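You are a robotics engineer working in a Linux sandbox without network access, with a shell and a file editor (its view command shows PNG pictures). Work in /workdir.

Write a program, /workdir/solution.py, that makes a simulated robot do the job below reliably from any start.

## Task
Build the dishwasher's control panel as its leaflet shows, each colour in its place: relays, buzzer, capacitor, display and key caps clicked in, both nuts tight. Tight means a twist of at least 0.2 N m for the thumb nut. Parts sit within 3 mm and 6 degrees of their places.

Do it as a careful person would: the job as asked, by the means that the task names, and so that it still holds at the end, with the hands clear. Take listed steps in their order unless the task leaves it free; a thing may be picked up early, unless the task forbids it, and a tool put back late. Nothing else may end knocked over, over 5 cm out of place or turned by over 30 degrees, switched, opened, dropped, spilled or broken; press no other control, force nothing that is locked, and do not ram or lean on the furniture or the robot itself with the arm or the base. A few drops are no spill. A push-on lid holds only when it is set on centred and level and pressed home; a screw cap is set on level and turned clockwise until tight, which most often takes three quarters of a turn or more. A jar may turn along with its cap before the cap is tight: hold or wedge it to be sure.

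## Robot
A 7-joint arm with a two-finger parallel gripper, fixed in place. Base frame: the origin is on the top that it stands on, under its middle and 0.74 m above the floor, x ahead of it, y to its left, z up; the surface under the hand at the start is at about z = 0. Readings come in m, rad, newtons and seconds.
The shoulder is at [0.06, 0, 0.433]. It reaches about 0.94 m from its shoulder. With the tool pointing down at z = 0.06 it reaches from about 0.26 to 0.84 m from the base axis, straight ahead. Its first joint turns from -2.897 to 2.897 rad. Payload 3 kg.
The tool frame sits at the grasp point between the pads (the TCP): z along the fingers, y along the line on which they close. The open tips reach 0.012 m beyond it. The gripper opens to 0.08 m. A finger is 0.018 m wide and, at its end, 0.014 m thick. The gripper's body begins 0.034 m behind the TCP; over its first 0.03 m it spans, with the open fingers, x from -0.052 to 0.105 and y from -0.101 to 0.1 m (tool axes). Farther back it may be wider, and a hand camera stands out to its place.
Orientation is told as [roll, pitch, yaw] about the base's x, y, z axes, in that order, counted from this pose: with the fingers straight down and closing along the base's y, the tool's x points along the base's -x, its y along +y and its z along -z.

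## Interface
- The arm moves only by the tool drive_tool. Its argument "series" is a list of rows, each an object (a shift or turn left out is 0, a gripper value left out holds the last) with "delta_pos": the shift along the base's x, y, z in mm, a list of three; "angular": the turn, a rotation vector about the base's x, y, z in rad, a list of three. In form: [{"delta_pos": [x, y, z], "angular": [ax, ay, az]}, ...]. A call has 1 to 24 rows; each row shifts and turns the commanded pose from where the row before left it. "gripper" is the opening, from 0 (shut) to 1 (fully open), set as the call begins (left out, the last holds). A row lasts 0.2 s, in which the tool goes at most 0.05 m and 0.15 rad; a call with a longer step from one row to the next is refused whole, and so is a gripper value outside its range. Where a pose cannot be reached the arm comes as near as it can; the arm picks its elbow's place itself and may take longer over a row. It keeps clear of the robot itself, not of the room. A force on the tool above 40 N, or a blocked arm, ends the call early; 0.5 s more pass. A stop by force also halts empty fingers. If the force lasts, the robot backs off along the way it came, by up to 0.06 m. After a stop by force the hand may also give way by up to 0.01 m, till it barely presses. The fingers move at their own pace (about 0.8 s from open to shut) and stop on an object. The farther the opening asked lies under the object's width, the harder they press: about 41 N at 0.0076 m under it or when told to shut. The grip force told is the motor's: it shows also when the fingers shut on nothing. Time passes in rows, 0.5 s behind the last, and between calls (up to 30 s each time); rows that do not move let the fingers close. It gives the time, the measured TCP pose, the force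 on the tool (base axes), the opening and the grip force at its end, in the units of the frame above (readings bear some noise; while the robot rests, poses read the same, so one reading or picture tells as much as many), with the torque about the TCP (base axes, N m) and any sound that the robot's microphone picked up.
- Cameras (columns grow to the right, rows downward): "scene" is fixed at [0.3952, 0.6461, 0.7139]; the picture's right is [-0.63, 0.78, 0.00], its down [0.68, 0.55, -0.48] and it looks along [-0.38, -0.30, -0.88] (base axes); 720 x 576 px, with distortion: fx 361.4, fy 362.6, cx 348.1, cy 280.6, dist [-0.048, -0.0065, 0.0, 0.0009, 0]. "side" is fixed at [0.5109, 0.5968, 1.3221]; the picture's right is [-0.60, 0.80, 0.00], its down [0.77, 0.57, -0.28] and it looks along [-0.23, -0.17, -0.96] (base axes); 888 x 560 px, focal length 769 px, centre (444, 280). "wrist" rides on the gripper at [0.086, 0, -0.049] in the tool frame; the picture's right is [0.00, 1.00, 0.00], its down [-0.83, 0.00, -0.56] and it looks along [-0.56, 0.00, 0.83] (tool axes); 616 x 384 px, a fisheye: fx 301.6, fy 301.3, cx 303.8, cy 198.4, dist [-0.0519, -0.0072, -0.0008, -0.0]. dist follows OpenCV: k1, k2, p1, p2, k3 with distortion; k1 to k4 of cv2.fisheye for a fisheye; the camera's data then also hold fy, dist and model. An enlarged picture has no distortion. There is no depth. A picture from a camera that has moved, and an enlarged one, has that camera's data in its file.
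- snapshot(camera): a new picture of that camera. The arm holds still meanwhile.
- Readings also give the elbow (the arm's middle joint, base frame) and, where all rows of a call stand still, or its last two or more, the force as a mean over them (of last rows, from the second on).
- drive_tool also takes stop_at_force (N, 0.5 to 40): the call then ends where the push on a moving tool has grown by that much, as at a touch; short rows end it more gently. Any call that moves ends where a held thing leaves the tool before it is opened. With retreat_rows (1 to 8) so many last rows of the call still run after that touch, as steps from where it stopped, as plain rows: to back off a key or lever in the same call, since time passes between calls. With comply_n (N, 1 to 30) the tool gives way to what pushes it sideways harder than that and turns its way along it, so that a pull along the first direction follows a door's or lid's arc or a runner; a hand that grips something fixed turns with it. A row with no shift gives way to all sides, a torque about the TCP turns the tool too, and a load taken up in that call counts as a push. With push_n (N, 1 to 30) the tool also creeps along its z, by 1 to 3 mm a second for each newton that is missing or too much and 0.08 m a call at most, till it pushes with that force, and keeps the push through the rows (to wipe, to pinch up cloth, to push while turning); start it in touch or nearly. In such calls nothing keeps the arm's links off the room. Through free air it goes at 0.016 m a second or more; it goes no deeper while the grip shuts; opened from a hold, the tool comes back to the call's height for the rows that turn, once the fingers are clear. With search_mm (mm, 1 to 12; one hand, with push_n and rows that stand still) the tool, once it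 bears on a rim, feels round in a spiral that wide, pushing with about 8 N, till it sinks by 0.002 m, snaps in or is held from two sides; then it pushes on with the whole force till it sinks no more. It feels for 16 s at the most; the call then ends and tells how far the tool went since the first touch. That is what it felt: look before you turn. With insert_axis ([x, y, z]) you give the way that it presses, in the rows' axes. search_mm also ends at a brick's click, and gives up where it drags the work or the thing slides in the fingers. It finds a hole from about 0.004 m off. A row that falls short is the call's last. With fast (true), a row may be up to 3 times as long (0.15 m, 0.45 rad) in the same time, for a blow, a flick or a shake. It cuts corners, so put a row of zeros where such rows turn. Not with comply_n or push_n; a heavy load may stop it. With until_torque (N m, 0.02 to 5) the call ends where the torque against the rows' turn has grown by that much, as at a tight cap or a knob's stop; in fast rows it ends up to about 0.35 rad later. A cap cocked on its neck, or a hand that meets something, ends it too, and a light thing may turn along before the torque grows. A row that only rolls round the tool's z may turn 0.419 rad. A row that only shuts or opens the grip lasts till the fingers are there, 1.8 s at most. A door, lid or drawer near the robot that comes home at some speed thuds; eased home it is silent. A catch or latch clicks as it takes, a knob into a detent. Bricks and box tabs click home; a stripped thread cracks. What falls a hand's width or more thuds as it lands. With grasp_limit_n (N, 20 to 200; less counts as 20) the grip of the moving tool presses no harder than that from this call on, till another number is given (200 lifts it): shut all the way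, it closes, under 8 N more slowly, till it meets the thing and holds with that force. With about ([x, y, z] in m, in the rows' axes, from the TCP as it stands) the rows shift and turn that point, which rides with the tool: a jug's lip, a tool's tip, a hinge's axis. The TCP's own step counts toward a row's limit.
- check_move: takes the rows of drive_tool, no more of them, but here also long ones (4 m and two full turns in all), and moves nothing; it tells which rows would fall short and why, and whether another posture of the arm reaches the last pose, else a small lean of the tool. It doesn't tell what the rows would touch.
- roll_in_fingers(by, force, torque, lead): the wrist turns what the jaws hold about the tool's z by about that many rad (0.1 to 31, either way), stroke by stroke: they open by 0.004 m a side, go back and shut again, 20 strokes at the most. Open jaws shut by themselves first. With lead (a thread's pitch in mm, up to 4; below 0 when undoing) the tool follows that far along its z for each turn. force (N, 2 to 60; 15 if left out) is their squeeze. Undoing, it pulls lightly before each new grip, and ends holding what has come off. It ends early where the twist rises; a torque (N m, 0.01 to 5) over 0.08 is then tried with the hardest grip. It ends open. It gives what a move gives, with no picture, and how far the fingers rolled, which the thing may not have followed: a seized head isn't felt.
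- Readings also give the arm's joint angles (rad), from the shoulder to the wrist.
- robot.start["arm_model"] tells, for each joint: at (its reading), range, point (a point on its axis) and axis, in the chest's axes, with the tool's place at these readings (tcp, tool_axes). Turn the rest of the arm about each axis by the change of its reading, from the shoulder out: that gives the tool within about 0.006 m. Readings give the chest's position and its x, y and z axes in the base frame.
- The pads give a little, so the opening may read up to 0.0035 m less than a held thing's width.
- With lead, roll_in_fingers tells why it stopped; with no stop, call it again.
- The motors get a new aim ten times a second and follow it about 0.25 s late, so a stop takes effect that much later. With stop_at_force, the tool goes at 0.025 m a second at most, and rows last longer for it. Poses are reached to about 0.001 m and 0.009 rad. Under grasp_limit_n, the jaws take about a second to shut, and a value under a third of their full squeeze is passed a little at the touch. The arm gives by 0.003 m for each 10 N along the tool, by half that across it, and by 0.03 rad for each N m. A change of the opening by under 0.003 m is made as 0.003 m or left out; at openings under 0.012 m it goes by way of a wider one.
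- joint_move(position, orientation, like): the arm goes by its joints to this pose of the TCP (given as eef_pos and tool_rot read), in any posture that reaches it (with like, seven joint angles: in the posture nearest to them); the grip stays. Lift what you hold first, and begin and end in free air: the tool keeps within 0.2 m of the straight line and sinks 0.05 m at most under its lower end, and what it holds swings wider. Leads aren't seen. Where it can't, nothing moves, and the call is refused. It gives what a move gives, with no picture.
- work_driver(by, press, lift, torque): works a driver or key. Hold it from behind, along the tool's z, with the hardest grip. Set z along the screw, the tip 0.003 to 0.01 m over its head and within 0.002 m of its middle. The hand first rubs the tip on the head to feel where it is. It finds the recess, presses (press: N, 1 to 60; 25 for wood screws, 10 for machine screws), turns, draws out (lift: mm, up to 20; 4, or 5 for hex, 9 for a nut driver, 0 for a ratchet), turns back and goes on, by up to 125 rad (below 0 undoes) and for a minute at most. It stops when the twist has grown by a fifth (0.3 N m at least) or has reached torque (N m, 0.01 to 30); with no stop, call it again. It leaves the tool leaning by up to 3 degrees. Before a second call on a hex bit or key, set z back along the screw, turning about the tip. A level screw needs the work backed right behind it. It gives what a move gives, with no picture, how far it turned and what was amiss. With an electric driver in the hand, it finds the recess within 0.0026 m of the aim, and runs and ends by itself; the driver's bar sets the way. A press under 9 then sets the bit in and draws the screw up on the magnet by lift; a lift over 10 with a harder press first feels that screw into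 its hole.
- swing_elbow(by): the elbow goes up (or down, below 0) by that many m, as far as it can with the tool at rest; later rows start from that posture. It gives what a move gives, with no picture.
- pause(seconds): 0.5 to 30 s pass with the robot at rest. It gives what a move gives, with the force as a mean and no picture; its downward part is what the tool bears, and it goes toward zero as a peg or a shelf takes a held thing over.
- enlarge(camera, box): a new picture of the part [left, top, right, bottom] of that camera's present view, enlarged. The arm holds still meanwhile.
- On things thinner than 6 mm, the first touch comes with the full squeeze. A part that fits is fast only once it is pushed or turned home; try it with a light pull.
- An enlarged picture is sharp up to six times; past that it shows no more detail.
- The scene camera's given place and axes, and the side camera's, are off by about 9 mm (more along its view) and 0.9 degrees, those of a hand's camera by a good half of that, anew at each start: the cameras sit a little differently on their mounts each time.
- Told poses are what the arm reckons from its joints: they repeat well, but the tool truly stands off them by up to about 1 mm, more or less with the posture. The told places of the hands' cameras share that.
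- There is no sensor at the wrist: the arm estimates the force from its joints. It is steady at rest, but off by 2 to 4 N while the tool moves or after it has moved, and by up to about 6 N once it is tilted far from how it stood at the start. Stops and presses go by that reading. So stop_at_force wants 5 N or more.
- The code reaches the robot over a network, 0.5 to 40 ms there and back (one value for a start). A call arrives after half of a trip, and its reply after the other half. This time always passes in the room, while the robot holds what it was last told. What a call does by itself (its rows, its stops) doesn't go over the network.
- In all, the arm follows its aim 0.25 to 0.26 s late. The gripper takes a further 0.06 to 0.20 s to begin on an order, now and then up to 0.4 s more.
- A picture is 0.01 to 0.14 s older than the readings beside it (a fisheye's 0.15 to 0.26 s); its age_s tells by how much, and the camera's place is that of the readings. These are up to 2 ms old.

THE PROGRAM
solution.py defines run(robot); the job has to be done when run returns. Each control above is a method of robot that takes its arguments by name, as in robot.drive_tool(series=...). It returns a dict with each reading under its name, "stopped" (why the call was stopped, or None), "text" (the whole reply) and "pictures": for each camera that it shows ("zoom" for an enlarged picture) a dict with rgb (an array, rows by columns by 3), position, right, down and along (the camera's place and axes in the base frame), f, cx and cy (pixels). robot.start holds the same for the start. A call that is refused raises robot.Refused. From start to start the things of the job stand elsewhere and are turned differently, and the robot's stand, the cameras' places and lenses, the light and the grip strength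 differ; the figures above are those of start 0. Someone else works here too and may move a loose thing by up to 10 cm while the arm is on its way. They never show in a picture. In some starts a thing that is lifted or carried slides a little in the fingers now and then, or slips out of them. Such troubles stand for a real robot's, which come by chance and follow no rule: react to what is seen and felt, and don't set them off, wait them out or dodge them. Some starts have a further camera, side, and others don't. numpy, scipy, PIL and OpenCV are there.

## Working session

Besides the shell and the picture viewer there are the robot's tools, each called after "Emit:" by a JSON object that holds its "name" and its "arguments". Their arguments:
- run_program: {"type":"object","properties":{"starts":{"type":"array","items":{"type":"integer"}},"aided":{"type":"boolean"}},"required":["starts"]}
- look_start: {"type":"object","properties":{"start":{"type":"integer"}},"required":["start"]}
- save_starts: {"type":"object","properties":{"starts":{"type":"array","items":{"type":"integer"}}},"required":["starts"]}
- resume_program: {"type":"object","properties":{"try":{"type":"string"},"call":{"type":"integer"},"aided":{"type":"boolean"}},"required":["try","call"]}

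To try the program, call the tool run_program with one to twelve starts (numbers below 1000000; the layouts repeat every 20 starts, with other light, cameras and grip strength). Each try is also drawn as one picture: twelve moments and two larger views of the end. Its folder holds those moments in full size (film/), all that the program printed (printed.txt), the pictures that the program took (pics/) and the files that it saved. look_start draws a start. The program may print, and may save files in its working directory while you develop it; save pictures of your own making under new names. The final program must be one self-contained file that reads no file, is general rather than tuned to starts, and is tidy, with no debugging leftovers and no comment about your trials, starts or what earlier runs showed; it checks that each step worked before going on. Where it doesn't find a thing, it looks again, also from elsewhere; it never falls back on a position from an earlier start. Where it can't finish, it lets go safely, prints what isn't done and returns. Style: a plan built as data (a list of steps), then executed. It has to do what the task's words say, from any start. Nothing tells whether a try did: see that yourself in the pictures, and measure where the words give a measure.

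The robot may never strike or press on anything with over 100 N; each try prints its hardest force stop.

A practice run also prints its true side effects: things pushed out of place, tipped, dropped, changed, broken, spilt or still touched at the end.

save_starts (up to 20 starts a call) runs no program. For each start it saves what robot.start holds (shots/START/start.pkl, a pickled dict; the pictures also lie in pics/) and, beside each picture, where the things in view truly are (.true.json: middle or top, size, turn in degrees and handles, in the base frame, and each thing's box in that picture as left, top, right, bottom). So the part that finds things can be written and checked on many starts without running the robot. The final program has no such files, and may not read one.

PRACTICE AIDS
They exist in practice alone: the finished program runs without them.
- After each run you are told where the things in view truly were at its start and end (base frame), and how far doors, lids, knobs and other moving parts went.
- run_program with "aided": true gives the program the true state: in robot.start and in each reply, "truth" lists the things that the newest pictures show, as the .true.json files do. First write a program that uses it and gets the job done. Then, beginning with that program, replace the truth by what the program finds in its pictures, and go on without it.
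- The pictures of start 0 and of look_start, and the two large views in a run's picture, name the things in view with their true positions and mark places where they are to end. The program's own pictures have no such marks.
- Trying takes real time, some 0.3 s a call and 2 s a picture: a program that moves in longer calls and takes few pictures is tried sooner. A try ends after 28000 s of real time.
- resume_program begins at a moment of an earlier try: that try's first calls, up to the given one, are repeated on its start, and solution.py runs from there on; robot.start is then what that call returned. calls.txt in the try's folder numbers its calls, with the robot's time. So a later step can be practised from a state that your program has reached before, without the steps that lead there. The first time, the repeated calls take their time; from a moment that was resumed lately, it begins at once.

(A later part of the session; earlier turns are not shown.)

View /workdir/pics/m1.png

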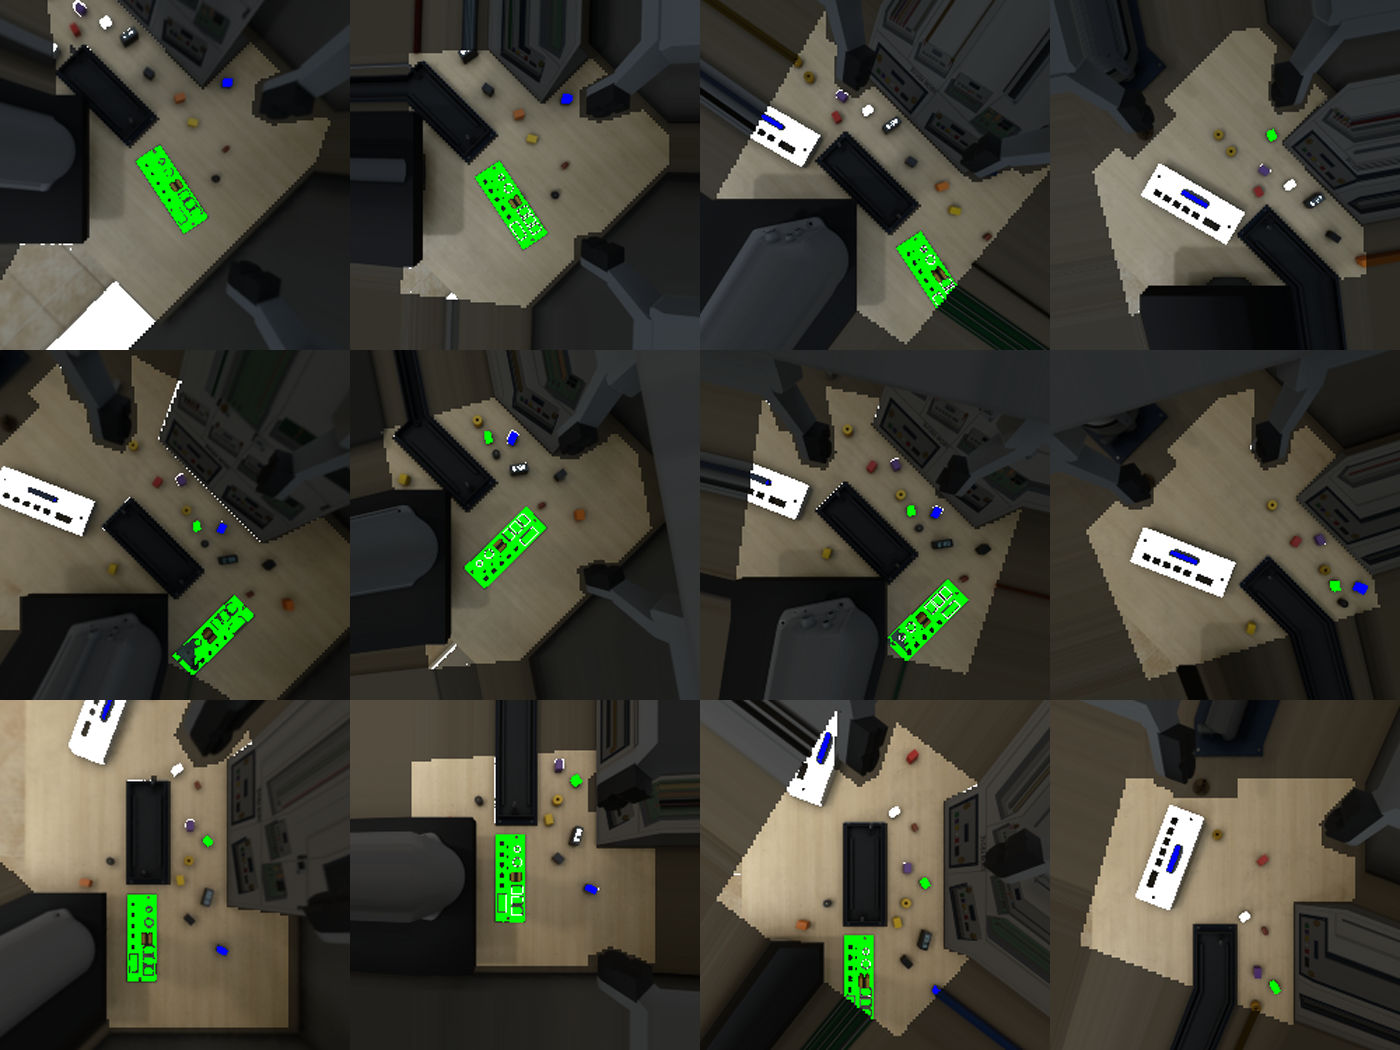

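```bash
cd /workdir && wc -l src/*.py dev/*.py && cat src/a_geom.py src/f_things.py src/g_find.py
```

```text
   147 src/a_geom.py
    89 src/b_kin.py
    90 src/c_route.py
    67 src/d_arm.py
   242 src/e_view.py
   111 src/f_things.py
   174 src/g_find.py
    58 src/h_scene.py
   223 src/i_plan.py
   202 src/j_eyes.py
   300 src/k_work.py
    46 src/z_main.py
    71 dev/base.py
     5 dev/build.py
    22 dev/data.py
     4 dev/ed.py
    89 dev/fit0.py
    25 dev/lay.py
    19 dev/m_b.py
    18 dev/m_f.py
    19 dev/m_h.py
    14 dev/m_p.py
    14 dev/mont.py
    13 dev/mv.py
    34 dev/notes.py
    16 dev/ortho0.py
     5 dev/t1.py
    23 dev/t2.py
    11 dev/t3.py
    26 dev/t4.py
    11 dev/t5.py
    19 dev/t6.py
    17 dev/t7.py
    35 dev/t8.py
    10 dev/t9.py
    11 dev/t_kin.py
     7 dev/truth.py
    32 dev/x1.py
    42 dev/x2.py
    31 dev/x3.py
  2392 total
"""Builds the dishwasher's control panel with the hand camera as the only eye.

The job is the list PLAN. Each step finds its part, plans grips and arm postures against a box
model of the table, does the work by feel and checks the result before the next step begins.
"""
import itertools
from dataclasses import dataclass, field

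import cv2
import numpy as np
from scipy.ndimage import binary_closing, binary_fill_holes, binary_opening, find_objects, gaussian_filter, label
from scipy.spatial.transform import Rotation

MM = 0.001
DEG = np.pi / 180
X, Y, Z = 0, 1, 2


class Trouble(Exception):
    """An attempt went wrong in a way that another attempt may get round."""


class Blocked(Trouble):
    """The arm does not get to a pose."""


# ---------------------------------------------------------------- poses and boxes

def shift(x=0.0, y=0.0, z=0.0):
    x, y, z = np.broadcast_arrays(x, y, z)
    pose = np.zeros(x.shape + (4, 4)) + np.eye(4)
    pose[..., 0, 3], pose[..., 1, 3], pose[..., 2, 3] = x, y, z
    return pose


def turn(axis, angle):
    pose = np.zeros(np.shape(angle) + (4, 4)) + np.eye(4)
    i, j = (axis + 1) % 3, (axis + 2) % 3
    pose[..., i, i] = pose[..., j, j] = np.cos(angle)
    pose[..., j, i], pose[..., i, j] = np.sin(angle), -np.sin(angle)
    return pose


def nudge(six):
    """The pose made of a shift and a rotation vector."""
    pose = np.eye(4)
    pose[:3, 3], pose[:3, :3] = six[:3], cv2.Rodrigues(np.array(six[3:], float))[0]
    return pose


def between(a, b):
    """Shift and rotation vector, in base axes, that lead from pose a to pose b."""
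    return b[:3, 3] - a[:3, 3], Rotation.from_matrix(b[:3, :3] @ a[:3, :3].T).as_rotvec()


def blend(a, b, shares):
    step, spin = between(a, b)
    poses = shift(*(a[:3, 3] + np.outer(shares, step)).T)
    poses[:, :3, :3] = Rotation.from_rotvec(np.outer(shares, spin)).as_matrix() @ a[:3, :3]
    return poses


def carry(pose, points):
    return points @ np.swapaxes(pose[..., :3, :3], -1, -2) + pose[..., None, :3, 3]


def heading(pose, axis=X):
    return np.arctan2(pose[..., 1, axis], pose[..., 0, axis])


def wrap(angle, period=2 * np.pi):
    return (angle + period / 2) % period - period / 2


def norm(vectors):
    return np.linalg.norm(vectors, axis=-1)


inverse = np.linalg.inv
DOWN = turn(Y, np.pi)
CORNERS = np.array(list(itertools.product((-1.0, 1.0), repeat=3)))


@dataclass
class Boxes:
    poses: np.ndarray
    halves: np.ndarray

    @staticmethod
    def spanning(*spans):
        """Boxes from (x0, x1, y0, y1, z0, z1) in mm."""
        spans = np.reshape(spans, (-1, 3, 2)) * MM
        return Boxes(shift(*spans.mean(2).T), abs(spans[..., 1] - spans[..., 0]) / 2)

    def __add__(self, other):
        return Boxes(np.concatenate([self.poses, other.poses]), np.concatenate([self.halves, other.halves]))

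    def __getitem__(self, which):
        return Boxes(self.poses[which], self.halves[which])

    def at(self, pose):
        return Boxes(pose @ self.poses, self.halves)

    def grown(self, margin):
        return Boxes(self.poses, self.halves + margin)

    def corners(self):
        return carry(self.poses, CORNERS * self.halves[:, None])

    def distance(self, points):
        """Signed distance from each point to each box."""
        x, y, z = (abs(points @ axis.T - (axis * self.poses[:, :3, 3]).sum(1)) - half
                   for axis, half in zip(np.moveaxis(self.poses[:, :3, :3], 2, 0), self.halves.T))
        outside = np.sqrt(sum(np.maximum(v, 0) ** 2 for v in (x, y, z)))
        return outside + np.minimum(np.maximum(np.maximum(x, y), z), 0)

    def hide(self, points, eye, skin=0.6 * MM):
        """Which of the points cannot be seen from the eye."""
        rotations = self.poses[:, :3, :3]
        start = np.einsum('nbi,bij->nbj', points[:, None] - self.poses[:, :3, 3], rotations)
        way = np.einsum('ni,bij->nbj', eye - points, rotations) + 1e-12
        low, high = (skin - self.halves - start) / way, (self.halves - skin - start) / way
        enter, leave = np.minimum(low, high).max(2), np.maximum(low, high).min(2)
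        return ((leave > enter) & (leave > 0) & (enter < 1)).any(1)

    def clearance(self, poses, others, enough=0.03):
        """For each pose of these boxes the least gap to the others, by separating axes."""
        placed = poses[:, None] @ self.poses
        gaps = np.full(len(poses), enough)
        near = others.distance(placed[..., :3, 3]) < norm(self.halves)[:, None] + enough
        n, a, b = np.nonzero(near)
        back = np.swapaxes(placed[n, a, :3, :3], 1, 2)
        r = back @ others.poses[b, :3, :3]
        t = np.einsum('nij,nj->ni', back, others.poses[b, :3, 3] - placed[n, a, :3, 3])
        ha, hb, s = self.halves[a], others.halves[b], abs(r)
        u, v = [1, 2, 0], [2, 0, 1]
        edges = (abs(t[:, v, None] * r[:, u] - t[:, u, None] * r[:, v]) - ha[:, u, None] * s[:, v]
                 - ha[:, v, None] * s[:, u] - hb[:, None, u] * s[:, :, v] - hb[:, None, v] * s[:, :, u])
        length = np.sqrt(np.maximum(1 - r ** 2, 1e-6))
        gap = np.max([(abs(t) - ha - np.einsum('nij,nj->ni', s, hb)).max(1),
                      (abs(np.einsum('ni,nij->nj', t, r)) - hb - np.einsum('ni,nij->nj', ha, s)).max(1),
                      np.where(length > 0.01, edges / length, -1).max((1, 2))], 0)
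        np.minimum.at(gaps, n, gap)
        return gaps


NOTHING = Boxes.spanning()


# ---------------------------------------------------------------- the things (mm, in the panel's axes)

STUDS = ((-118, -4), (118, 18))
STUD_TOP = 63.5
KEYS = [(-22 + 30 * k, -22) for k in range(5)]
RELAYS = [(-94 + 30 * k, 21) for k in range(3)]


def block(x, y, length, width, z0, z1):
    return x - length / 2, x + length / 2, y - width / 2, y + width / 2, z0, z1


HOUSING = Drawing(
    Boxes.spanning(block(0, 0, 300, 120, 0, 5.8), *(block(0, s * 48.5, 270, 3, 0, 24) for s in (-1, 1)),
                   *(block(s * 133.5, 0, 3, 100, 0, 24) for s in (-1, 1)),
                   *(block(0, s * 36, 200, 6, 0, 18) for s in (-1, 1)), *(block(*s, 8, 8, 0, STUD_TOP) for s in STUDS)),
    np.vstack([frame(0, 0, 300, 120, 5.8, 8), frame(0, 0, 270, 100, 24, 8), frame(0, 0, 264, 94, 24, 8),
               *(frame(0, s * 36, 200, 6, 18, 10) for s in (-1, 1)),
               *(ring(*s, 3, STUD_TOP, 16) for s in STUDS), *(ring(*s, 8, 18, 16) for s in STUDS)]))
HOUSING_BULK = HOUSING.boxes + Boxes.spanning(block(0, 0, 270, 100, 0, 24))
BOARD_DRAWING = Drawing(
    Boxes.spanning(block(0, 0, 256, 88, 0, 2.5), block(4, 17, 26, 28, 0, 23.7), block(-64, 21, 85, 33, 0, 7.5),
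                   block(-72, -22, 55, 27, 0, 8.6), block(46, 21, 27, 27, 0, 7.5), block(83, 21, 19, 19, 0, 9.6),
                   *(block(*key, 14, 12, 0, 14.5) for key in KEYS)),
    np.vstack([frame(0, 0, 256, 88, 2.5, 8), frame(4, 17, 26, 28, 23.7), *(ring(*s, 4.7, 2.5) for s in STUDS),
               *(frame(*key, 14, 12, 14.5) for key in KEYS), ring(46, 21, 11.3, 7.5), ring(46, 21, 13.85, 7.5),
               ring(83, 21, 7.3, 9.6), ring(83, 21, 9.85, 9.6),
               *(frame(*relay, 20.8 + w, 28.8 + w, 7.5) for relay in RELAYS for w in (0, 4)),
               *(frame(-72, -22, 50.8 + w, 22.8 + w, 8.6) for w in (0, 4))]))
FASCIA_DRAWING = Drawing(
    Boxes.spanning(block(0, 0, 270, 100, 0, 27), block(0, 16, 80, 14, 0, 41)),
    np.vstack([frame(0, 0, 270, 100, 27, 8), frame(0, 0, 270, 100, 0, 12), frame(0, 16, 80, 14, 41),
               frame(-72, -22, 48, 20, 27), *(frame(*key, 20.8, 16.8, 27, 4) for key in KEYS),
               *(ring(*s, 4.5, 27) for s in STUDS)]))


def rounded_box(size, edge):
    half = np.array(size) / 2
    tips = np.vstack([np.eye(3), (1 - np.eye(3)) * 0.5 ** 0.5, np.full((1, 3), 3 ** -0.5)])
    hull = (CORNERS[:, None] * (half - edge + edge * tips)).reshape(-1, 3)
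    return Solid(Boxes(np.eye(4)[None], half[None] * MM), hull * MM)


def turned(*profile):
    """A solid of revolution from (radius, z) pairs."""
    half = abs(np.array(profile)).max(0)[[0, 0, 1]]
    return Solid(Boxes(np.eye(4)[None], half[None] * MM), np.vstack([ring(0, 0, r, z, 32)[:, :3] for r, z in profile]))


def grid(xs, ys, z):
    return np.array([(x, y, z) for x in xs for y in ys]) * MM


def upright(pose):
    return abs(pose[Z, Z]) > 0.9


@dataclass(eq=False)
class Kind:
    """A kind of part.

    spins is the number of turns about z at which it fits its seat, ups its axes that may point up when
    it lies, the usual one first, grip the box that the pads may hold, and mark the brighter and the
    darker points that tell how it lies.
    """
    shape: object
    spins: int
    ups: tuple = (Z,)
    grip: Boxes = None
    mark: tuple = None

    def __post_init__(self):
        self.round = self.spins > 2
        self.small = isinstance(self.shape, Solid)
        self.grip = self.grip or self.shape.boxes
        self.points = self.shape.hull if self.small else self.shape.boxes.corners().reshape(-1, 3)
        self.held_points = self.points if self.small else self.grip.corners()[0]
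        lies = {X: turn(Y, np.pi / 2), Y: turn(X, np.pi / 2), Z: np.eye(4)}
        self.rests = [self.grounded(lies[up]) for up in self.ups]

    def grounded(self, pose):
        """The pose raised or lowered till the part touches the table."""
        return shift(z=-carry(pose, self.points)[..., Z].min(-1)) @ pose


def dot(inner, outer, z):
    return ring(0, 0, inner, z, 12)[:, :3], ring(0, 0, outer, z, 12)[:, :3]


def core(z0, z1):
    return Boxes.spanning(block(0, 0, 6, 6, z0, z1))


BOARD = Kind(BOARD_DRAWING, 1, grip=Boxes.spanning(block(4, 17, 26, 28, 2.5, 23.7)))
FASCIA = Kind(FASCIA_DRAWING, 1, grip=Boxes.spanning(block(0, 16, 80, 15, 27, 41)))
RELAY = Kind(rounded_box((20, 28, 21), 1), 2, (Z, X, Y))
KEY_CAP = Kind(rounded_box((20, 16, 28), 1.5), 2, (Y, X, Z))
DISPLAY = Kind(rounded_box((50, 22, 24), 0.3), 1, (Z, Y, X),
               mark=(grid(np.arange(2, 9), np.arange(-6, 7), 12), grid(-np.arange(2, 9), np.arange(-6, 7), 12)))
BUZZER = Kind(turned((11, 7.5), (10.5, 8), (11, -7.5), (10.5, -8)), 24, (Z, Y), core(-8, 8), dot(0.7, 6, 8))
CAPACITOR = Kind(turned((5.5, 10.5), (7, 9), (7, -9), (5.5, -10.5)), 24, (Y, Z), core(-9, 9), dot(2.5, 6.4, 10.3))
NUT = Kind(turned((13.3, 7.5), (13.3, -0.5), (8, -7.5)), 24, (Z,), core(-0.5, 7.5))

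LEAFLET_SLOPE = turn(X, 54 * DEG)
LEAFLET = Drawing(Boxes.spanning((-210, 210, 0, 327, -150, 0)).at(LEAFLET_SLOPE),
                  frame(0, 163.5, 420, 327, 0, 8) @ np.kron(np.eye(2), LEAFLET_SLOPE[:3, :3].T))
LEAFLET_PLACE = shift(0, 0.234)
WALLS = Boxes.spanning((-1500, 1500, 410, 900, 0, 1500), (-1200, -565, -900, 900, 0, 1500))
OTHER_WORK = Boxes.spanning((580, 1500, -400, 900, 0, 150), (525, 580, -120, 60, 0, 25))


# ---------------------------------------------------------------- finding things

CELL = 1.5 * MM
PATCH_PAD = 70
COLOURS = {
    'black': lambda light, red, blue: (blue < 0.5) & (red < 0.15) & (
        (light < -0.25) & (2 * blue - light > 0.8) & (red > -0.45) | (red < -0.22) & (blue > 0.12)),
    'white': lambda light, red, blue: (light > -0.3) & (blue > 0.07) & (blue < 0.45),
    'blue': lambda light, red, blue: (red < -0.28) & (blue > 0.42),
    'purple': lambda light, red, blue: (red > -0.05) & (blue > 0.38),
    'green': lambda light, red, blue: (red < -0.33) & (blue < 0.08),
    'yellow': lambda light, red, blue: (blue < -0.33) & (red < 0.15 - 0.15 * blue) & (red > -0.25),
    'orange': lambda light, red, blue: (blue < -0.33) & (red > 0.15 - 0.15 * blue),
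    'red': lambda light, red, blue: (red > 0.18) & (blue > -0.3) & (blue < 0.38),
}


class TopView:
    """A picture laid flat just over a level floor, with its shades counted from those of the table."""

    def __init__(self, view, centre, half, cell, table=None):
        steps = np.arange(-half, half, cell)
        self.view, self.cell, self.floor = view, cell, centre[Z]
        self.points = centre + np.stack(np.broadcast_arrays(steps[None], steps[:, None], 0.01), -1)
        drop = view.eye[Z] - self.floor
        ground = view.eye + (self.points[::2, ::2] - view.eye) * (drop - 0.002) / max(drop - 0.01, 0.005)
        seen = view.sees(ground.reshape(-1, 3)).reshape(ground.shape[:2])
        self.seen = np.kron(seen, np.ones((2, 2), bool))[:len(steps), :len(steps)]
        self.shades = shades(sample(view.image, view.project(self.points)))
        if table is None:
            table = np.median(self.shades[self.seen & (norm(self.points - centre) < 0.35)], 0)
        self.table = view.table_shade(table)
        self.shades -= self.table

    def member(self, colour):
        return COLOURS[colour](*np.moveaxis(self.shades, -1, 0)) & self.seen

    def patches(self, colour):
        """The cells of this colour, with marks, bores and glints filled in."""
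        member = binary_closing(self.member(colour))
        patches = label(member)[0]
        filled = np.uint8(binary_fill_holes(member))
        for k, box in enumerate(find_objects(patches)):
            cells = np.argwhere(patches[box] == k + 1) + [box[0].start, box[1].start]
            if 40 < len(cells) * (self.cell / MM) ** 2 < 450:
                cv2.fillConvexPoly(filled, cv2.convexHull(np.int32(cells[:, ::-1])), 1)
        return binary_opening(filled)

    def template(self, kind, pose):
        """The cells behind which the thing stands, a rim round them, and the place of their corner."""
        eye, points = self.view.eye, carry(pose, kind.points)
        flat = eye + (points - eye) * (self.points[0, 0, Z] - eye[Z]) / np.minimum(points[:, 2:] - eye[Z], -0.01)
        outline = cv2.convexHull(np.float32((flat - self.points[0, 0])[:, :2] / self.cell))[:, 0]
        corner = np.floor(outline.min(0)).astype(int) - 4
        size = np.minimum(np.ceil(outline.max(0)).astype(int) + 5 - corner, PATCH_PAD)
        fine = cv2.fillConvexPoly(np.zeros(size[::-1] * 4, np.float32), np.int32((outline - corner) * 4 + 2), 1)
        inside = cv2.resize(fine, size.tolist(), interpolation=cv2.INTER_AREA)
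        return inside, cv2.dilate(inside, np.ones((7, 7))) - inside, corner

    @staticmethod
    def window(cells, corner, size):
        return cv2.warpAffine(np.float32(cells), np.c_[np.eye(2), -corner], (int(size[0]), int(size[1])))

    def overlap(self, kind, pose, member):
        """How well the thing at this pose and the member cells cover each other, 0 to 1."""
        inside, rim, corner = self.template(kind, pose)
        here, seen = (self.window(cells, corner, inside.shape[::-1]) for cells in (member, self.seen))
        return (inside * here).sum() / ((inside * (0.75 * seen + 0.25)).sum() + (rim * here).sum() + 1e-6)

    def lay_on(self, kind, rest, member, box):
        """Score and pose of a thing that lies this way up where it best covers a patch of member cells."""
        origin, end = np.array([[box[1].start, box[0].start], [box[1].stop, box[0].stop]])
        patch = self.window(member, origin - PATCH_PAD // 2, end - origin + PATCH_PAD)
        best = (0.0, None)
        for yaw in np.arange(1 if kind.round and upright(rest) else 15) * 12 * DEG:
            pose = shift(*self.points[box].mean((0, 1))[:2], self.floor) @ turn(Z, yaw) @ rest
            inside, rim, corner = self.template(kind, pose)
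            scores = cv2.matchTemplate(patch, inside / (inside.sum() + 1e-6) - rim / (rim.sum() + 1e-6), cv2.TM_CCORR)
            _, score, _, place = cv2.minMaxLoc(scores)
            score *= 0.75 + 0.25 * min(1.1 * inside.sum() / member[box].sum(), 1)
            if score > best[0]:
                best = (score, shift(*(place + origin - PATCH_PAD // 2 - corner) * self.cell) @ pose)
        return best

    def sightings(self, colour, kinds, known):
        """Score, kind and pose of what each patch of this colour may be; known holds kinds and poses to try too."""
        member = self.patches(colour)
        rest = member.copy()
        guesses = [(0.05, kind, pose) for kind, pose in known if self.overlap(kind, pose, member) > 0.25]
        for box in find_objects(label(member)[0]):
            for _ in range(3):
                if not 70 < rest[box].sum() * (self.cell / MM) ** 2 < 6000:
                    break
                tries = [(*self.lay_on(kind, lie, rest, box), kind, k > 0) for kind in kinds for k, lie in enumerate(kind.rests)]
                best, pose, kind, _ = max(tries, key=lambda t: t[0])
                if best < 0.4:
                    break
                guesses += [(-0.04 * unusual, *guess[::-1]) for score, *guess, unusual in tries if score > best - 0.12]
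                inside, rim, corner = self.template(kind, pose)
                rest &= self.window(inside + rim, -corner, rest.shape) < 0.5
        found = []
        for odds, kind, pose in guesses:
            spin = 0 if kind.round and upright(pose) else 0.12
            pose, match = fit(kind.shape, [self.view], pose, [0.0025, 0.0025, 0.0005, 0, 0, spin], 0.004)
            found.append(((self.overlap(kind, pose, member) + match) / 2 + odds, kind, pose))
        return found


def right_way_up(kind, pose, view, before):
    """Of the poses with the same outline, the one that shows the part's mark, has its top up or is as before."""
    best = (-np.inf, pose)
    for flip in (np.eye(4), turn(Z, np.pi), turn(X, np.pi), turn(Y, np.pi))[:1 if kind is NUT else 4]:
        option = pose @ flip
        merit = 0.02 * option[Z, Z] + 0.01 * np.trace(option[:3, :3].T @ before[:3, :3])
        if kind.mark:
            bright, dark = (carry(option, points) for points in kind.mark)
            sight = view.eye - bright.mean(0)
            if option[:3, Z] @ sight > 0.25 * norm(sight) and view.sees(bright).all():
                light = [shades(sample(view.image, view.project(points)[None]))[..., 0].mean() for points in (bright, dark)]
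                merit += light[0] - light[1] - 0.1
        if merit > best[0]:
            best = (merit, option)
    return best[1]


def find_slabs(top, member, size, count=3):
    """Poses of the rectangles of this size that best fill the member cells and leave a free rim."""
    points, seen, cell = top.points, top.seen, top.cell
    inner = np.round(np.array(size) / cell).astype(int) | 1
    outer = inner + 2 * round(0.012 / cell)
    maps = np.dstack([member & seen, seen]).astype(np.float32)
    middle = (np.array(member.shape) - 1) / 2
    found = []
    for yaw in np.arange(0, 180, 3):
        warp = cv2.getRotationMatrix2D(middle.tolist(), float(yaw), 1)
        turned_maps = cv2.warpAffine(maps, warp, member.shape)
        inside, whole = (cv2.boxFilter(turned_maps, -1, box.tolist(), normalize=False, borderType=cv2.BORDER_CONSTANT)
                         for box in (inner, outer))
        rim = whole - inside
        score = (inside[..., 0] / (0.7 * inside[..., 1] + 0.3 * inner.prod())
                 - (rim[..., 0] + 30) / (rim[..., 1] + 30))
        row, col = np.unravel_index(np.argmax(score), score.shape)
        x, y = points[0, 0, :2] + cell * (cv2.invertAffineTransform(warp) @ [col, row, 1])
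        found.append((score[row, col], shift(x, y) @ turn(Z, yaw * DEG)))
    best = []
    for score, pose in sorted(found, key=lambda f: -f[0]):
        if score > 0.3 and all(norm(pose[:2, 3] - other[:2, 3]) > 0.08 for _, other in best):
            best.append((score, pose))
    return best[:count]


def calibrate(views, panel, correction):
    """The housing's pose and the camera's true seat on the hand, from pictures of the housing."""
    mount = views[0].lens
    starts = [fit(HOUSING, [view], panel, [0.006, 0.006, 0.004, 0.01, 0.01, 0.02], 0.012)[0] for view in views]
    prior = np.array([0.1, 0.1, 2e-4, 2e-4, 2e-4, 1] + [0.005] * 3 + [0.01] * 3)
    total = np.zeros(12)
    for reach in np.array([1.5, 1.5, 1.2, 1.0, 1.0]) * MM:
        traces = [t for t in (HOUSING.trace(view, start, reach) for view, start in zip(views, starts)) if t]
        peaks, weights = np.concatenate([t.peaks(1.5) for t in traces], 1)

        def moved(step):
            for view in views:
                view.correct(correction @ mount @ nudge((total + step)[6:]) @ inverse(mount))
            return np.concatenate([t.moved(panel @ nudge((total + step)[:6])) for t in traces])

        for _ in range(2):
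            now, jacobian = slopes(moved, 12)
            total = total + robust_step(peaks - now, jacobian, weights, max(np.median(abs(peaks - now)), 1), prior, total)
        misses = peaks - moved(np.zeros(12))
        starts = [panel @ nudge(total[:6])] * len(views)
    return starts[0], correction @ mount @ nudge(total[6:]) @ inverse(mount), np.mean(abs(misses) < 1)
```

```bash
cd /workdir && cat src/j_eyes.py dev/t6.py dev/notes.py
```

```text
# ---------------------------------------------------------------- moving about and looking

class Worker:
    """Moves the hand through the room and keeps the scene up to date."""

    def __init__(self, robot, parts):
        self.arm = Arm(robot)
        self.scene = Scene(parts)
        self.planner = Planner(self.scene, self.arm)
        self.correction = np.eye(4)
        self.held = self.grasp = self.width = self.lie = None
        self.way_out = None
        height, width = robot.start['pictures']['wrist']['rgb'].shape[:2]
        self.zoom = [(width - height) // 2 + 6, 13, (width + height) // 2 - 8, height - 1]
        self.lens = inverse(self.arm.pose) @ camera_pose(robot.start['pictures']['wrist'])

    def body(self):
        load = self.held.kind.shape.boxes.at(inverse(self.grasp)) if self.held else NOTHING
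        return hand(self.arm.gap) + load

    def check_grip(self):
        if self.held:
            self.held.pose = self.arm.pose @ inverse(self.grasp)
            if self.arm.gap < self.width - 0.005 or 'left the tool' in self.arm.stopped:
                part, self.held = self.held, None
                part.lose()
                raise Trouble(f'the {part.name} slipped out of the fingers')

    def travel(self, q):
        stops = route(self.arm.q, q, self.body(), self.scene.obstacles(self.held))
        try:
            if stops is None:
                raise Blocked('there is no free way')
            for stop in stops:
                count = int(abs((stop - self.arm.q) * JOINT_WEIGHTS).max()) + 1
                for piece in np.linspace(self.arm.q, stop, count + 1)[1:]:
                    self.arm.swing(piece)
                    self.check_grip()
                    if self.arm.stopped:
                        raise Blocked(self.arm.stopped)
        except Blocked:
            self.planner.barred.append(tool_pose(q))
            raise

    def slide(self, goal, step=0.01, **options):
        whole_way = self.arm.slide(goal, step, **options)
        self.check_grip()
        return whole_way

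    def screens(self, view, *without):
        """The view, with all that may hide things in it but the small loose parts and the ones named."""
        small = [part for part in self.scene.loose() if part.kind.small and part is not self.held]
        view.screens = hand(view.gap)[:9].at(view.tool) + self.scene.obstacles(*small, *without)
        return view

    def picture(self, wide=False):
        self.arm.call('pause', seconds=0.5)
        self.check_grip()
        if wide:
            picture = self.arm.call('snapshot', camera='wrist')['pictures']['wrist']
        else:
            picture = self.arm.call('enlarge', camera='wrist', box=self.zoom)['pictures']['zoom']
        return self.screens(View(picture, self.arm.pose, self.arm.gap, self.correction))

    def look_at(self, target, distance, side=0.0, lean=0.1, wide=False):
        """A picture of the target from about this side and lean of the line of sight, or None."""
        obstacles, options = self.scene.obstacles(self.held), []
        for more_side, more_lean, share in itertools.product((0, 0.5, -0.5, 1, -1), (0, -0.2, -0.4, -0.65, 0.2), (1, 1.25)):
            yaw = np.arctan2(*outward(target)[1::-1]) + side + more_side
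            camera = (shift(*target) @ turn(Z, yaw) @ turn(Y, -lean - more_lean) @ DOWN @ turn(Z, np.pi / 2)
                      @ shift(z=-distance * share))
            options.append((abs(more_side) + 1.5 * abs(more_lean) + share, camera))
        for _, camera in sorted(options, key=lambda option: option[0]):
            tool = camera @ inverse(self.lens)
            if (self.body().clearance(tool[None], obstacles + TABLE)[0] > 0.02
                    and not STAND.hide(target[None], camera[:3, 3], -0.012)[0]):
                found = best_posture([tool], obstacles, self.arm.q)
                if found and found[0] < 3:
                    try:
                        self.travel(found[1][0])
                    except Blocked:
                        continue
                    return self.picture(wide)
        return None

    def find_housing(self):
        start = np.arctan2(*outward(self.arm.pose[:3, 3])[1::-1])
        for swing in (0, 0.6, -0.6, 1.2, -1.2):
            tool = shift(SHOULDER[X]) @ turn(Z, wrap(start + swing)) @ shift(0.33, 0, 0.42) @ turn(Y, 0.5) @ DOWN
            found = best_posture([tool], STAND, self.arm.q)
            if not found:
                continue
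            self.travel(found[1][0])
            view = self.picture(wide=True)
            top = TopView(view, view.eye * [1, 1, 0], 0.65, 0.004)
            dark = (top.shades[..., 0] - 0.8 * top.shades[..., 2] < -0.6) & top.seen
            for score, pose in find_slabs(top, dark, (0.305, 0.125), 1):
                if score > 0.55:
                    self.scene.panel = pose if pose[:3, Y] @ pose[:3, 3] > 0 else pose @ turn(Z, np.pi)
                    return view
        raise Trouble('the housing was not found')

    def survey(self):
        """Finds the housing, trues the camera on it, and finds the leaflet and the parts."""
        scene = self.scene
        scene.panel = scene.leaflet = None
        scan = self.find_housing()
        overviews = [self.look_at(carry(scene.panel, np.array([[x, 0.05, 0]]))[0], 0.42) for x in (-0.33, 0, 0.33)]
        near = [self.look_at(scene.panel[:3, 3] + 0.02 * UP, 0.27, side, lean)
                for side, lean in ((0, -0.2), (-1.5, 0.15), (1.5, 0.15))]
        overviews = [view for view in overviews if view]
        views = overviews + [view for view in near if view]
        for view in views:
            view.screens = hand(view.gap)[:9].at(view.tool) + STAND
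        for _ in range(2):
            scene.panel, self.correction, share = calibrate(views, scene.panel, self.correction)
        if share < 0.75:
            raise Trouble('the housing was not seen clearly')
        scan.correct(self.correction)
        leaflet, match = fit(LEAFLET, overviews, scene.panel @ LEAFLET_PLACE, [0.02, 0.02, 0, 0, 0, 0.01], 0.04, scene.panel)
        scene.leaflet = leaflet if match > 0.5 else None
        scene.table_shade = np.median([TopView(view, view.focus(), 0.2, 0.004).table for view in overviews], 0)
        for part in scene.parts:
            if not part.kind.small:
                self.find_large(part, views + [scan])
        self.find_small(overviews, 0.33)
        for x, y in SEARCH_SPOTS:
            if all(part.pose is not None for part in scene.parts):
                break
            self.search(carry(scene.panel, np.array([[x, y, 0]]))[0], 0.36)

    def top_view(self, view, centre, half, cell, *without):
        self.screens(view, *without)
        if centre[Z] < 0.004:
            view.screens += HOUSING_BULK.at(self.scene.panel)
        return TopView(view, centre, half, cell, self.scene.table_shade)

    def find_large(self, part, views):
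        best = 0.45
        for view in views:
            top = self.top_view(view, view.focus(), 0.5, 0.004, part)
            for _, slab in find_slabs(top, top.member(part.colour), 2 * part.kind.shape.boxes.halves[0, :2], 1):
                for guess in (slab, slab @ turn(Z, np.pi)):
                    seeing = [self.screens(other, part) for other in views]
                    pose, match = fit(part.kind.shape, seeing, guess, [0.012, 0.012, 0, 0, 0, 0.05], 0.02)
                    if match > best:
                        best, part.pose = match, pose
            if best > 0.7:
                break

    def find_small(self, views, half, centre=None):
        """Gives each loose small part the pose of the best sighting that fits it; tells which were seen."""
        parts = [part for part in self.scene.loose() if part.kind.small and part is not self.held]
        found = []
        for view in views:
            top = self.top_view(view, view.focus() if centre is None else centre, half, CELL)
            for colour in sorted({part.colour for part in parts}):
                alike = [part for part in parts if part.colour == colour]
                known = [(part.kind, part.pose) for part in alike if part.pose is not None]
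                found += [(*sighting, colour, view) for sighting in top.sightings(colour, {part.kind for part in alike}, known)]
        taken, seen = [], []
        for score, kind, pose, colour, view in sorted(found, key=lambda f: -f[0]):
            if any(norm(pose[:2, 3] - place) < 0.02 for place in taken):
                continue
            taken.append(pose[:2, 3])
            away = lambda part: 0.06 if part.pose is None else norm(part.pose[:2, 3] - pose[:2, 3])
            alike = [part for part in parts if (part.kind, part.colour) == (kind, colour) and part not in seen]
            part = min(alike, key=away, default=None)
            if part and score > (0.58 if away(part) < 0.015 else 0.64 if part.pose is None else 0.76):
                if away(part) > 0.004 or abs(part.pose[Z, :3] @ pose[Z, :3]) < 0.9: note('sight', part.name, score, pose[:3, 3] * 1000, pose[Z, :3], view=view if len(views) == 1 else None, shapes=[(kind.shape, pose)])
                part.pose = right_way_up(kind, pose, view, pose if part.pose is None else part.pose)
                part.score = score
                seen.append(part)
        return seen

    def search(self, place, distance, side=0.0):
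        view = self.look_at(place, distance, side, 0.3)
        if view:
            for part in self.scene.loose():
                if part.pose is None and not part.kind.small:
                    self.find_large(part, [view, self.picture(wide=True)])
            self.find_small([view], 0.7 * distance)

    def locate(self, part):
        """Looks for a part where it was last seen, then all over the table."""
        spots = carry(self.scene.panel, np.array([(x, y, 0) for x, y in SEARCH_SPOTS]))
        looks = [(spot, 0.36, 0) for spot in spots]
        if part.last_place is not None:
            near = 0.24 if part.kind.small else 0.36
            looks.sort(key=lambda look: norm(look[0] - part.last_place))
            looks = [(part.last_place, near, 0), (part.last_place, 0.3, 1.3)] + looks
        for look in looks:
            if part.pose is None:
                self.search(*look)
        if part.pose is None:
            raise Trouble(f'the {part.name} was not found')


SEARCH_SPOTS = [(-0.38, 0.15), (-0.38, -0.1), (-0.12, -0.12), (0.12, -0.12), (0.38, -0.05), (0.38, 0.22), (0.12, 0.14),
                (-0.12, 0.14)]
exec(open('/workdir/solution.py').read()+open('/workdir/dev/data.py').read())
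import types
def note(*a,**k): pass
for d in CAL:
    P,V,T=load(d,('surveyz',)); t0=time.time()
    w=Worker.__new__(Worker); w.held=None; w.scene=sc=Scene([Part(*s[1:]) for s in PLAN]); sc.panel=P
    for v in V: v.screens=hand(.08)[:9].at(v.tool)+STAND
    sc.leaflet,m=fit(LEAFLET,V,P@LEAFLET_PLACE,[.02,.02,0,0,0,.01],.04,P)
    sc.table_shade=np.median([TopView(v,v.focus(),.2,.004).table for v in V],0)
    for p in sc.parts:
        if not p.kind.small: w.find_large(p,load(d,('surveyz','calz','scan'))[1])
    w.find_small(V,.33); o=[]
    for p in sc.parts:
        m=[t for t in T if kind_of(t['name']) is p.kind and colour_of(t['name'])==p.colour]
        if p.pose is None: o.append('MISS '+p.name); continue
        if not m: continue
        tp=min((true_pose(t) for t in m),key=lambda tp:norm(tp[:2,3]-p.pose[:2,3])); e=norm(tp[:2,3]-p.pose[:2,3])
        if e>.005 or abs(tp[2,:3])@abs(p.pose[2,:3])<.9 or (p.kind.spins==1 and abs(wrap(heading(tp)-heading(p.pose)))>.1): o.append('WRONG %s %.0f'%(p.name,e*1000))
    print(d[-8:],'%.1fs'%(time.time()-t0),np.sort([p.score for p in sc.parts if hasattr(p,'score')])[[0,1,2,6,-1]],o)
import pickle,time,os,re
np.set_printoptions(precision=1,suppress=True,linewidth=200)
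NOTE={'n':0,'f':None,'t0':time.time()}
def _fmt(v):
    if isinstance(v,tuple) and len(v)==2 and isinstance(v[0],np.ndarray): return f'{v[0]*1000}mm {v[1]/DEG}deg'
    if isinstance(v,(float,np.floating)): return '%.4g'%v
    if isinstance(v,str) and len(v)>150: return ' | '.join(l for l in v.split('\n') if not re.match(r'(time_s|eef_pos|tool_rot|finger_gap|grasp_force|joint angles|elbow|chest|truth)',l))[:600]
    return str(v)
def note(*a,view=None,shapes=()):
    f=NOTE['f']; tag=''
    if view is not None:
        NOTE['n']+=1; tag='#%d'%NOTE['n']; im=view.picture['rgb'].copy()
        for shape,pose in shapes:
            if isinstance(shape,Solid): cv2.polylines(im,[np.rint(cv2.convexHull(view.project(carry(pose,shape.hull)).astype(np.float32)).clip(-9999,9999)*16).astype(np.int32)],True,(255,0,255),1,cv2.LINE_AA,4)
            else:
                P=carry(pose,shape.edges[:,:3]); P=P[view.sees(P)&~shape.boxes.at(pose).hide(P,view.eye)]
                for p in view.project(P): cv2.circle(im,np.rint(p).astype(int).tolist(),1,(255,0,255),-1)
        cv2.putText(im,tag+' '+' '.join(map(_fmt,a[:3]))[:50],(4,16),0,.6,(0,255,255),1)
        cv2.imwrite('n%03d.jpg'%NOTE['n'],im[:,:,::-1])
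        pickle.dump(dict(a=a,picture=view.picture,tool=view.tool,gap=view.gap,correction=f.correction,screens=(view.screens.poses,view.screens.halves),poses=[p for s,p in shapes],table=f.scene.table_shade),open('n%03d.pkl'%NOTE['n'],'wb'))
    with open('log.txt','a') as o: o.write(f'c{NOTE["calls"]} {tag} '+' '.join(map(_fmt,a))+'\n')
def start_notes(f):
    NOTE['f']=f; NOTE['calls']=0; old=f.arm.call
    def call(control,**k):
        r=old(control,**k); NOTE['calls']+=1; NOTE['last']=r
        if r.get('stopped') and 'as much as was asked' not in r['stopped']: note('STOP',control,r['stopped'][:80],f.arm.force)
        if 'heard' in r['text'] and 'snap' not in r['text']: note('HEARD',re.findall('heard.*',r['text']))
        return r
    f.arm.call=call
    import builtins
    globals()['print']=lambda *a: (builtins.print(*a),note('PRINT',*a,'%.0fs'%(time.time()-NOTE['t0'])))
def after_survey(f):
    s=f.scene
    note('survey',s.panel[:3,3]*1000,heading(s.panel)/DEG,between(np.eye(4),f.correction),[p.name for p in s.parts if p.pose is None],'%.0fs'%(time.time()-NOTE['t0']))
```

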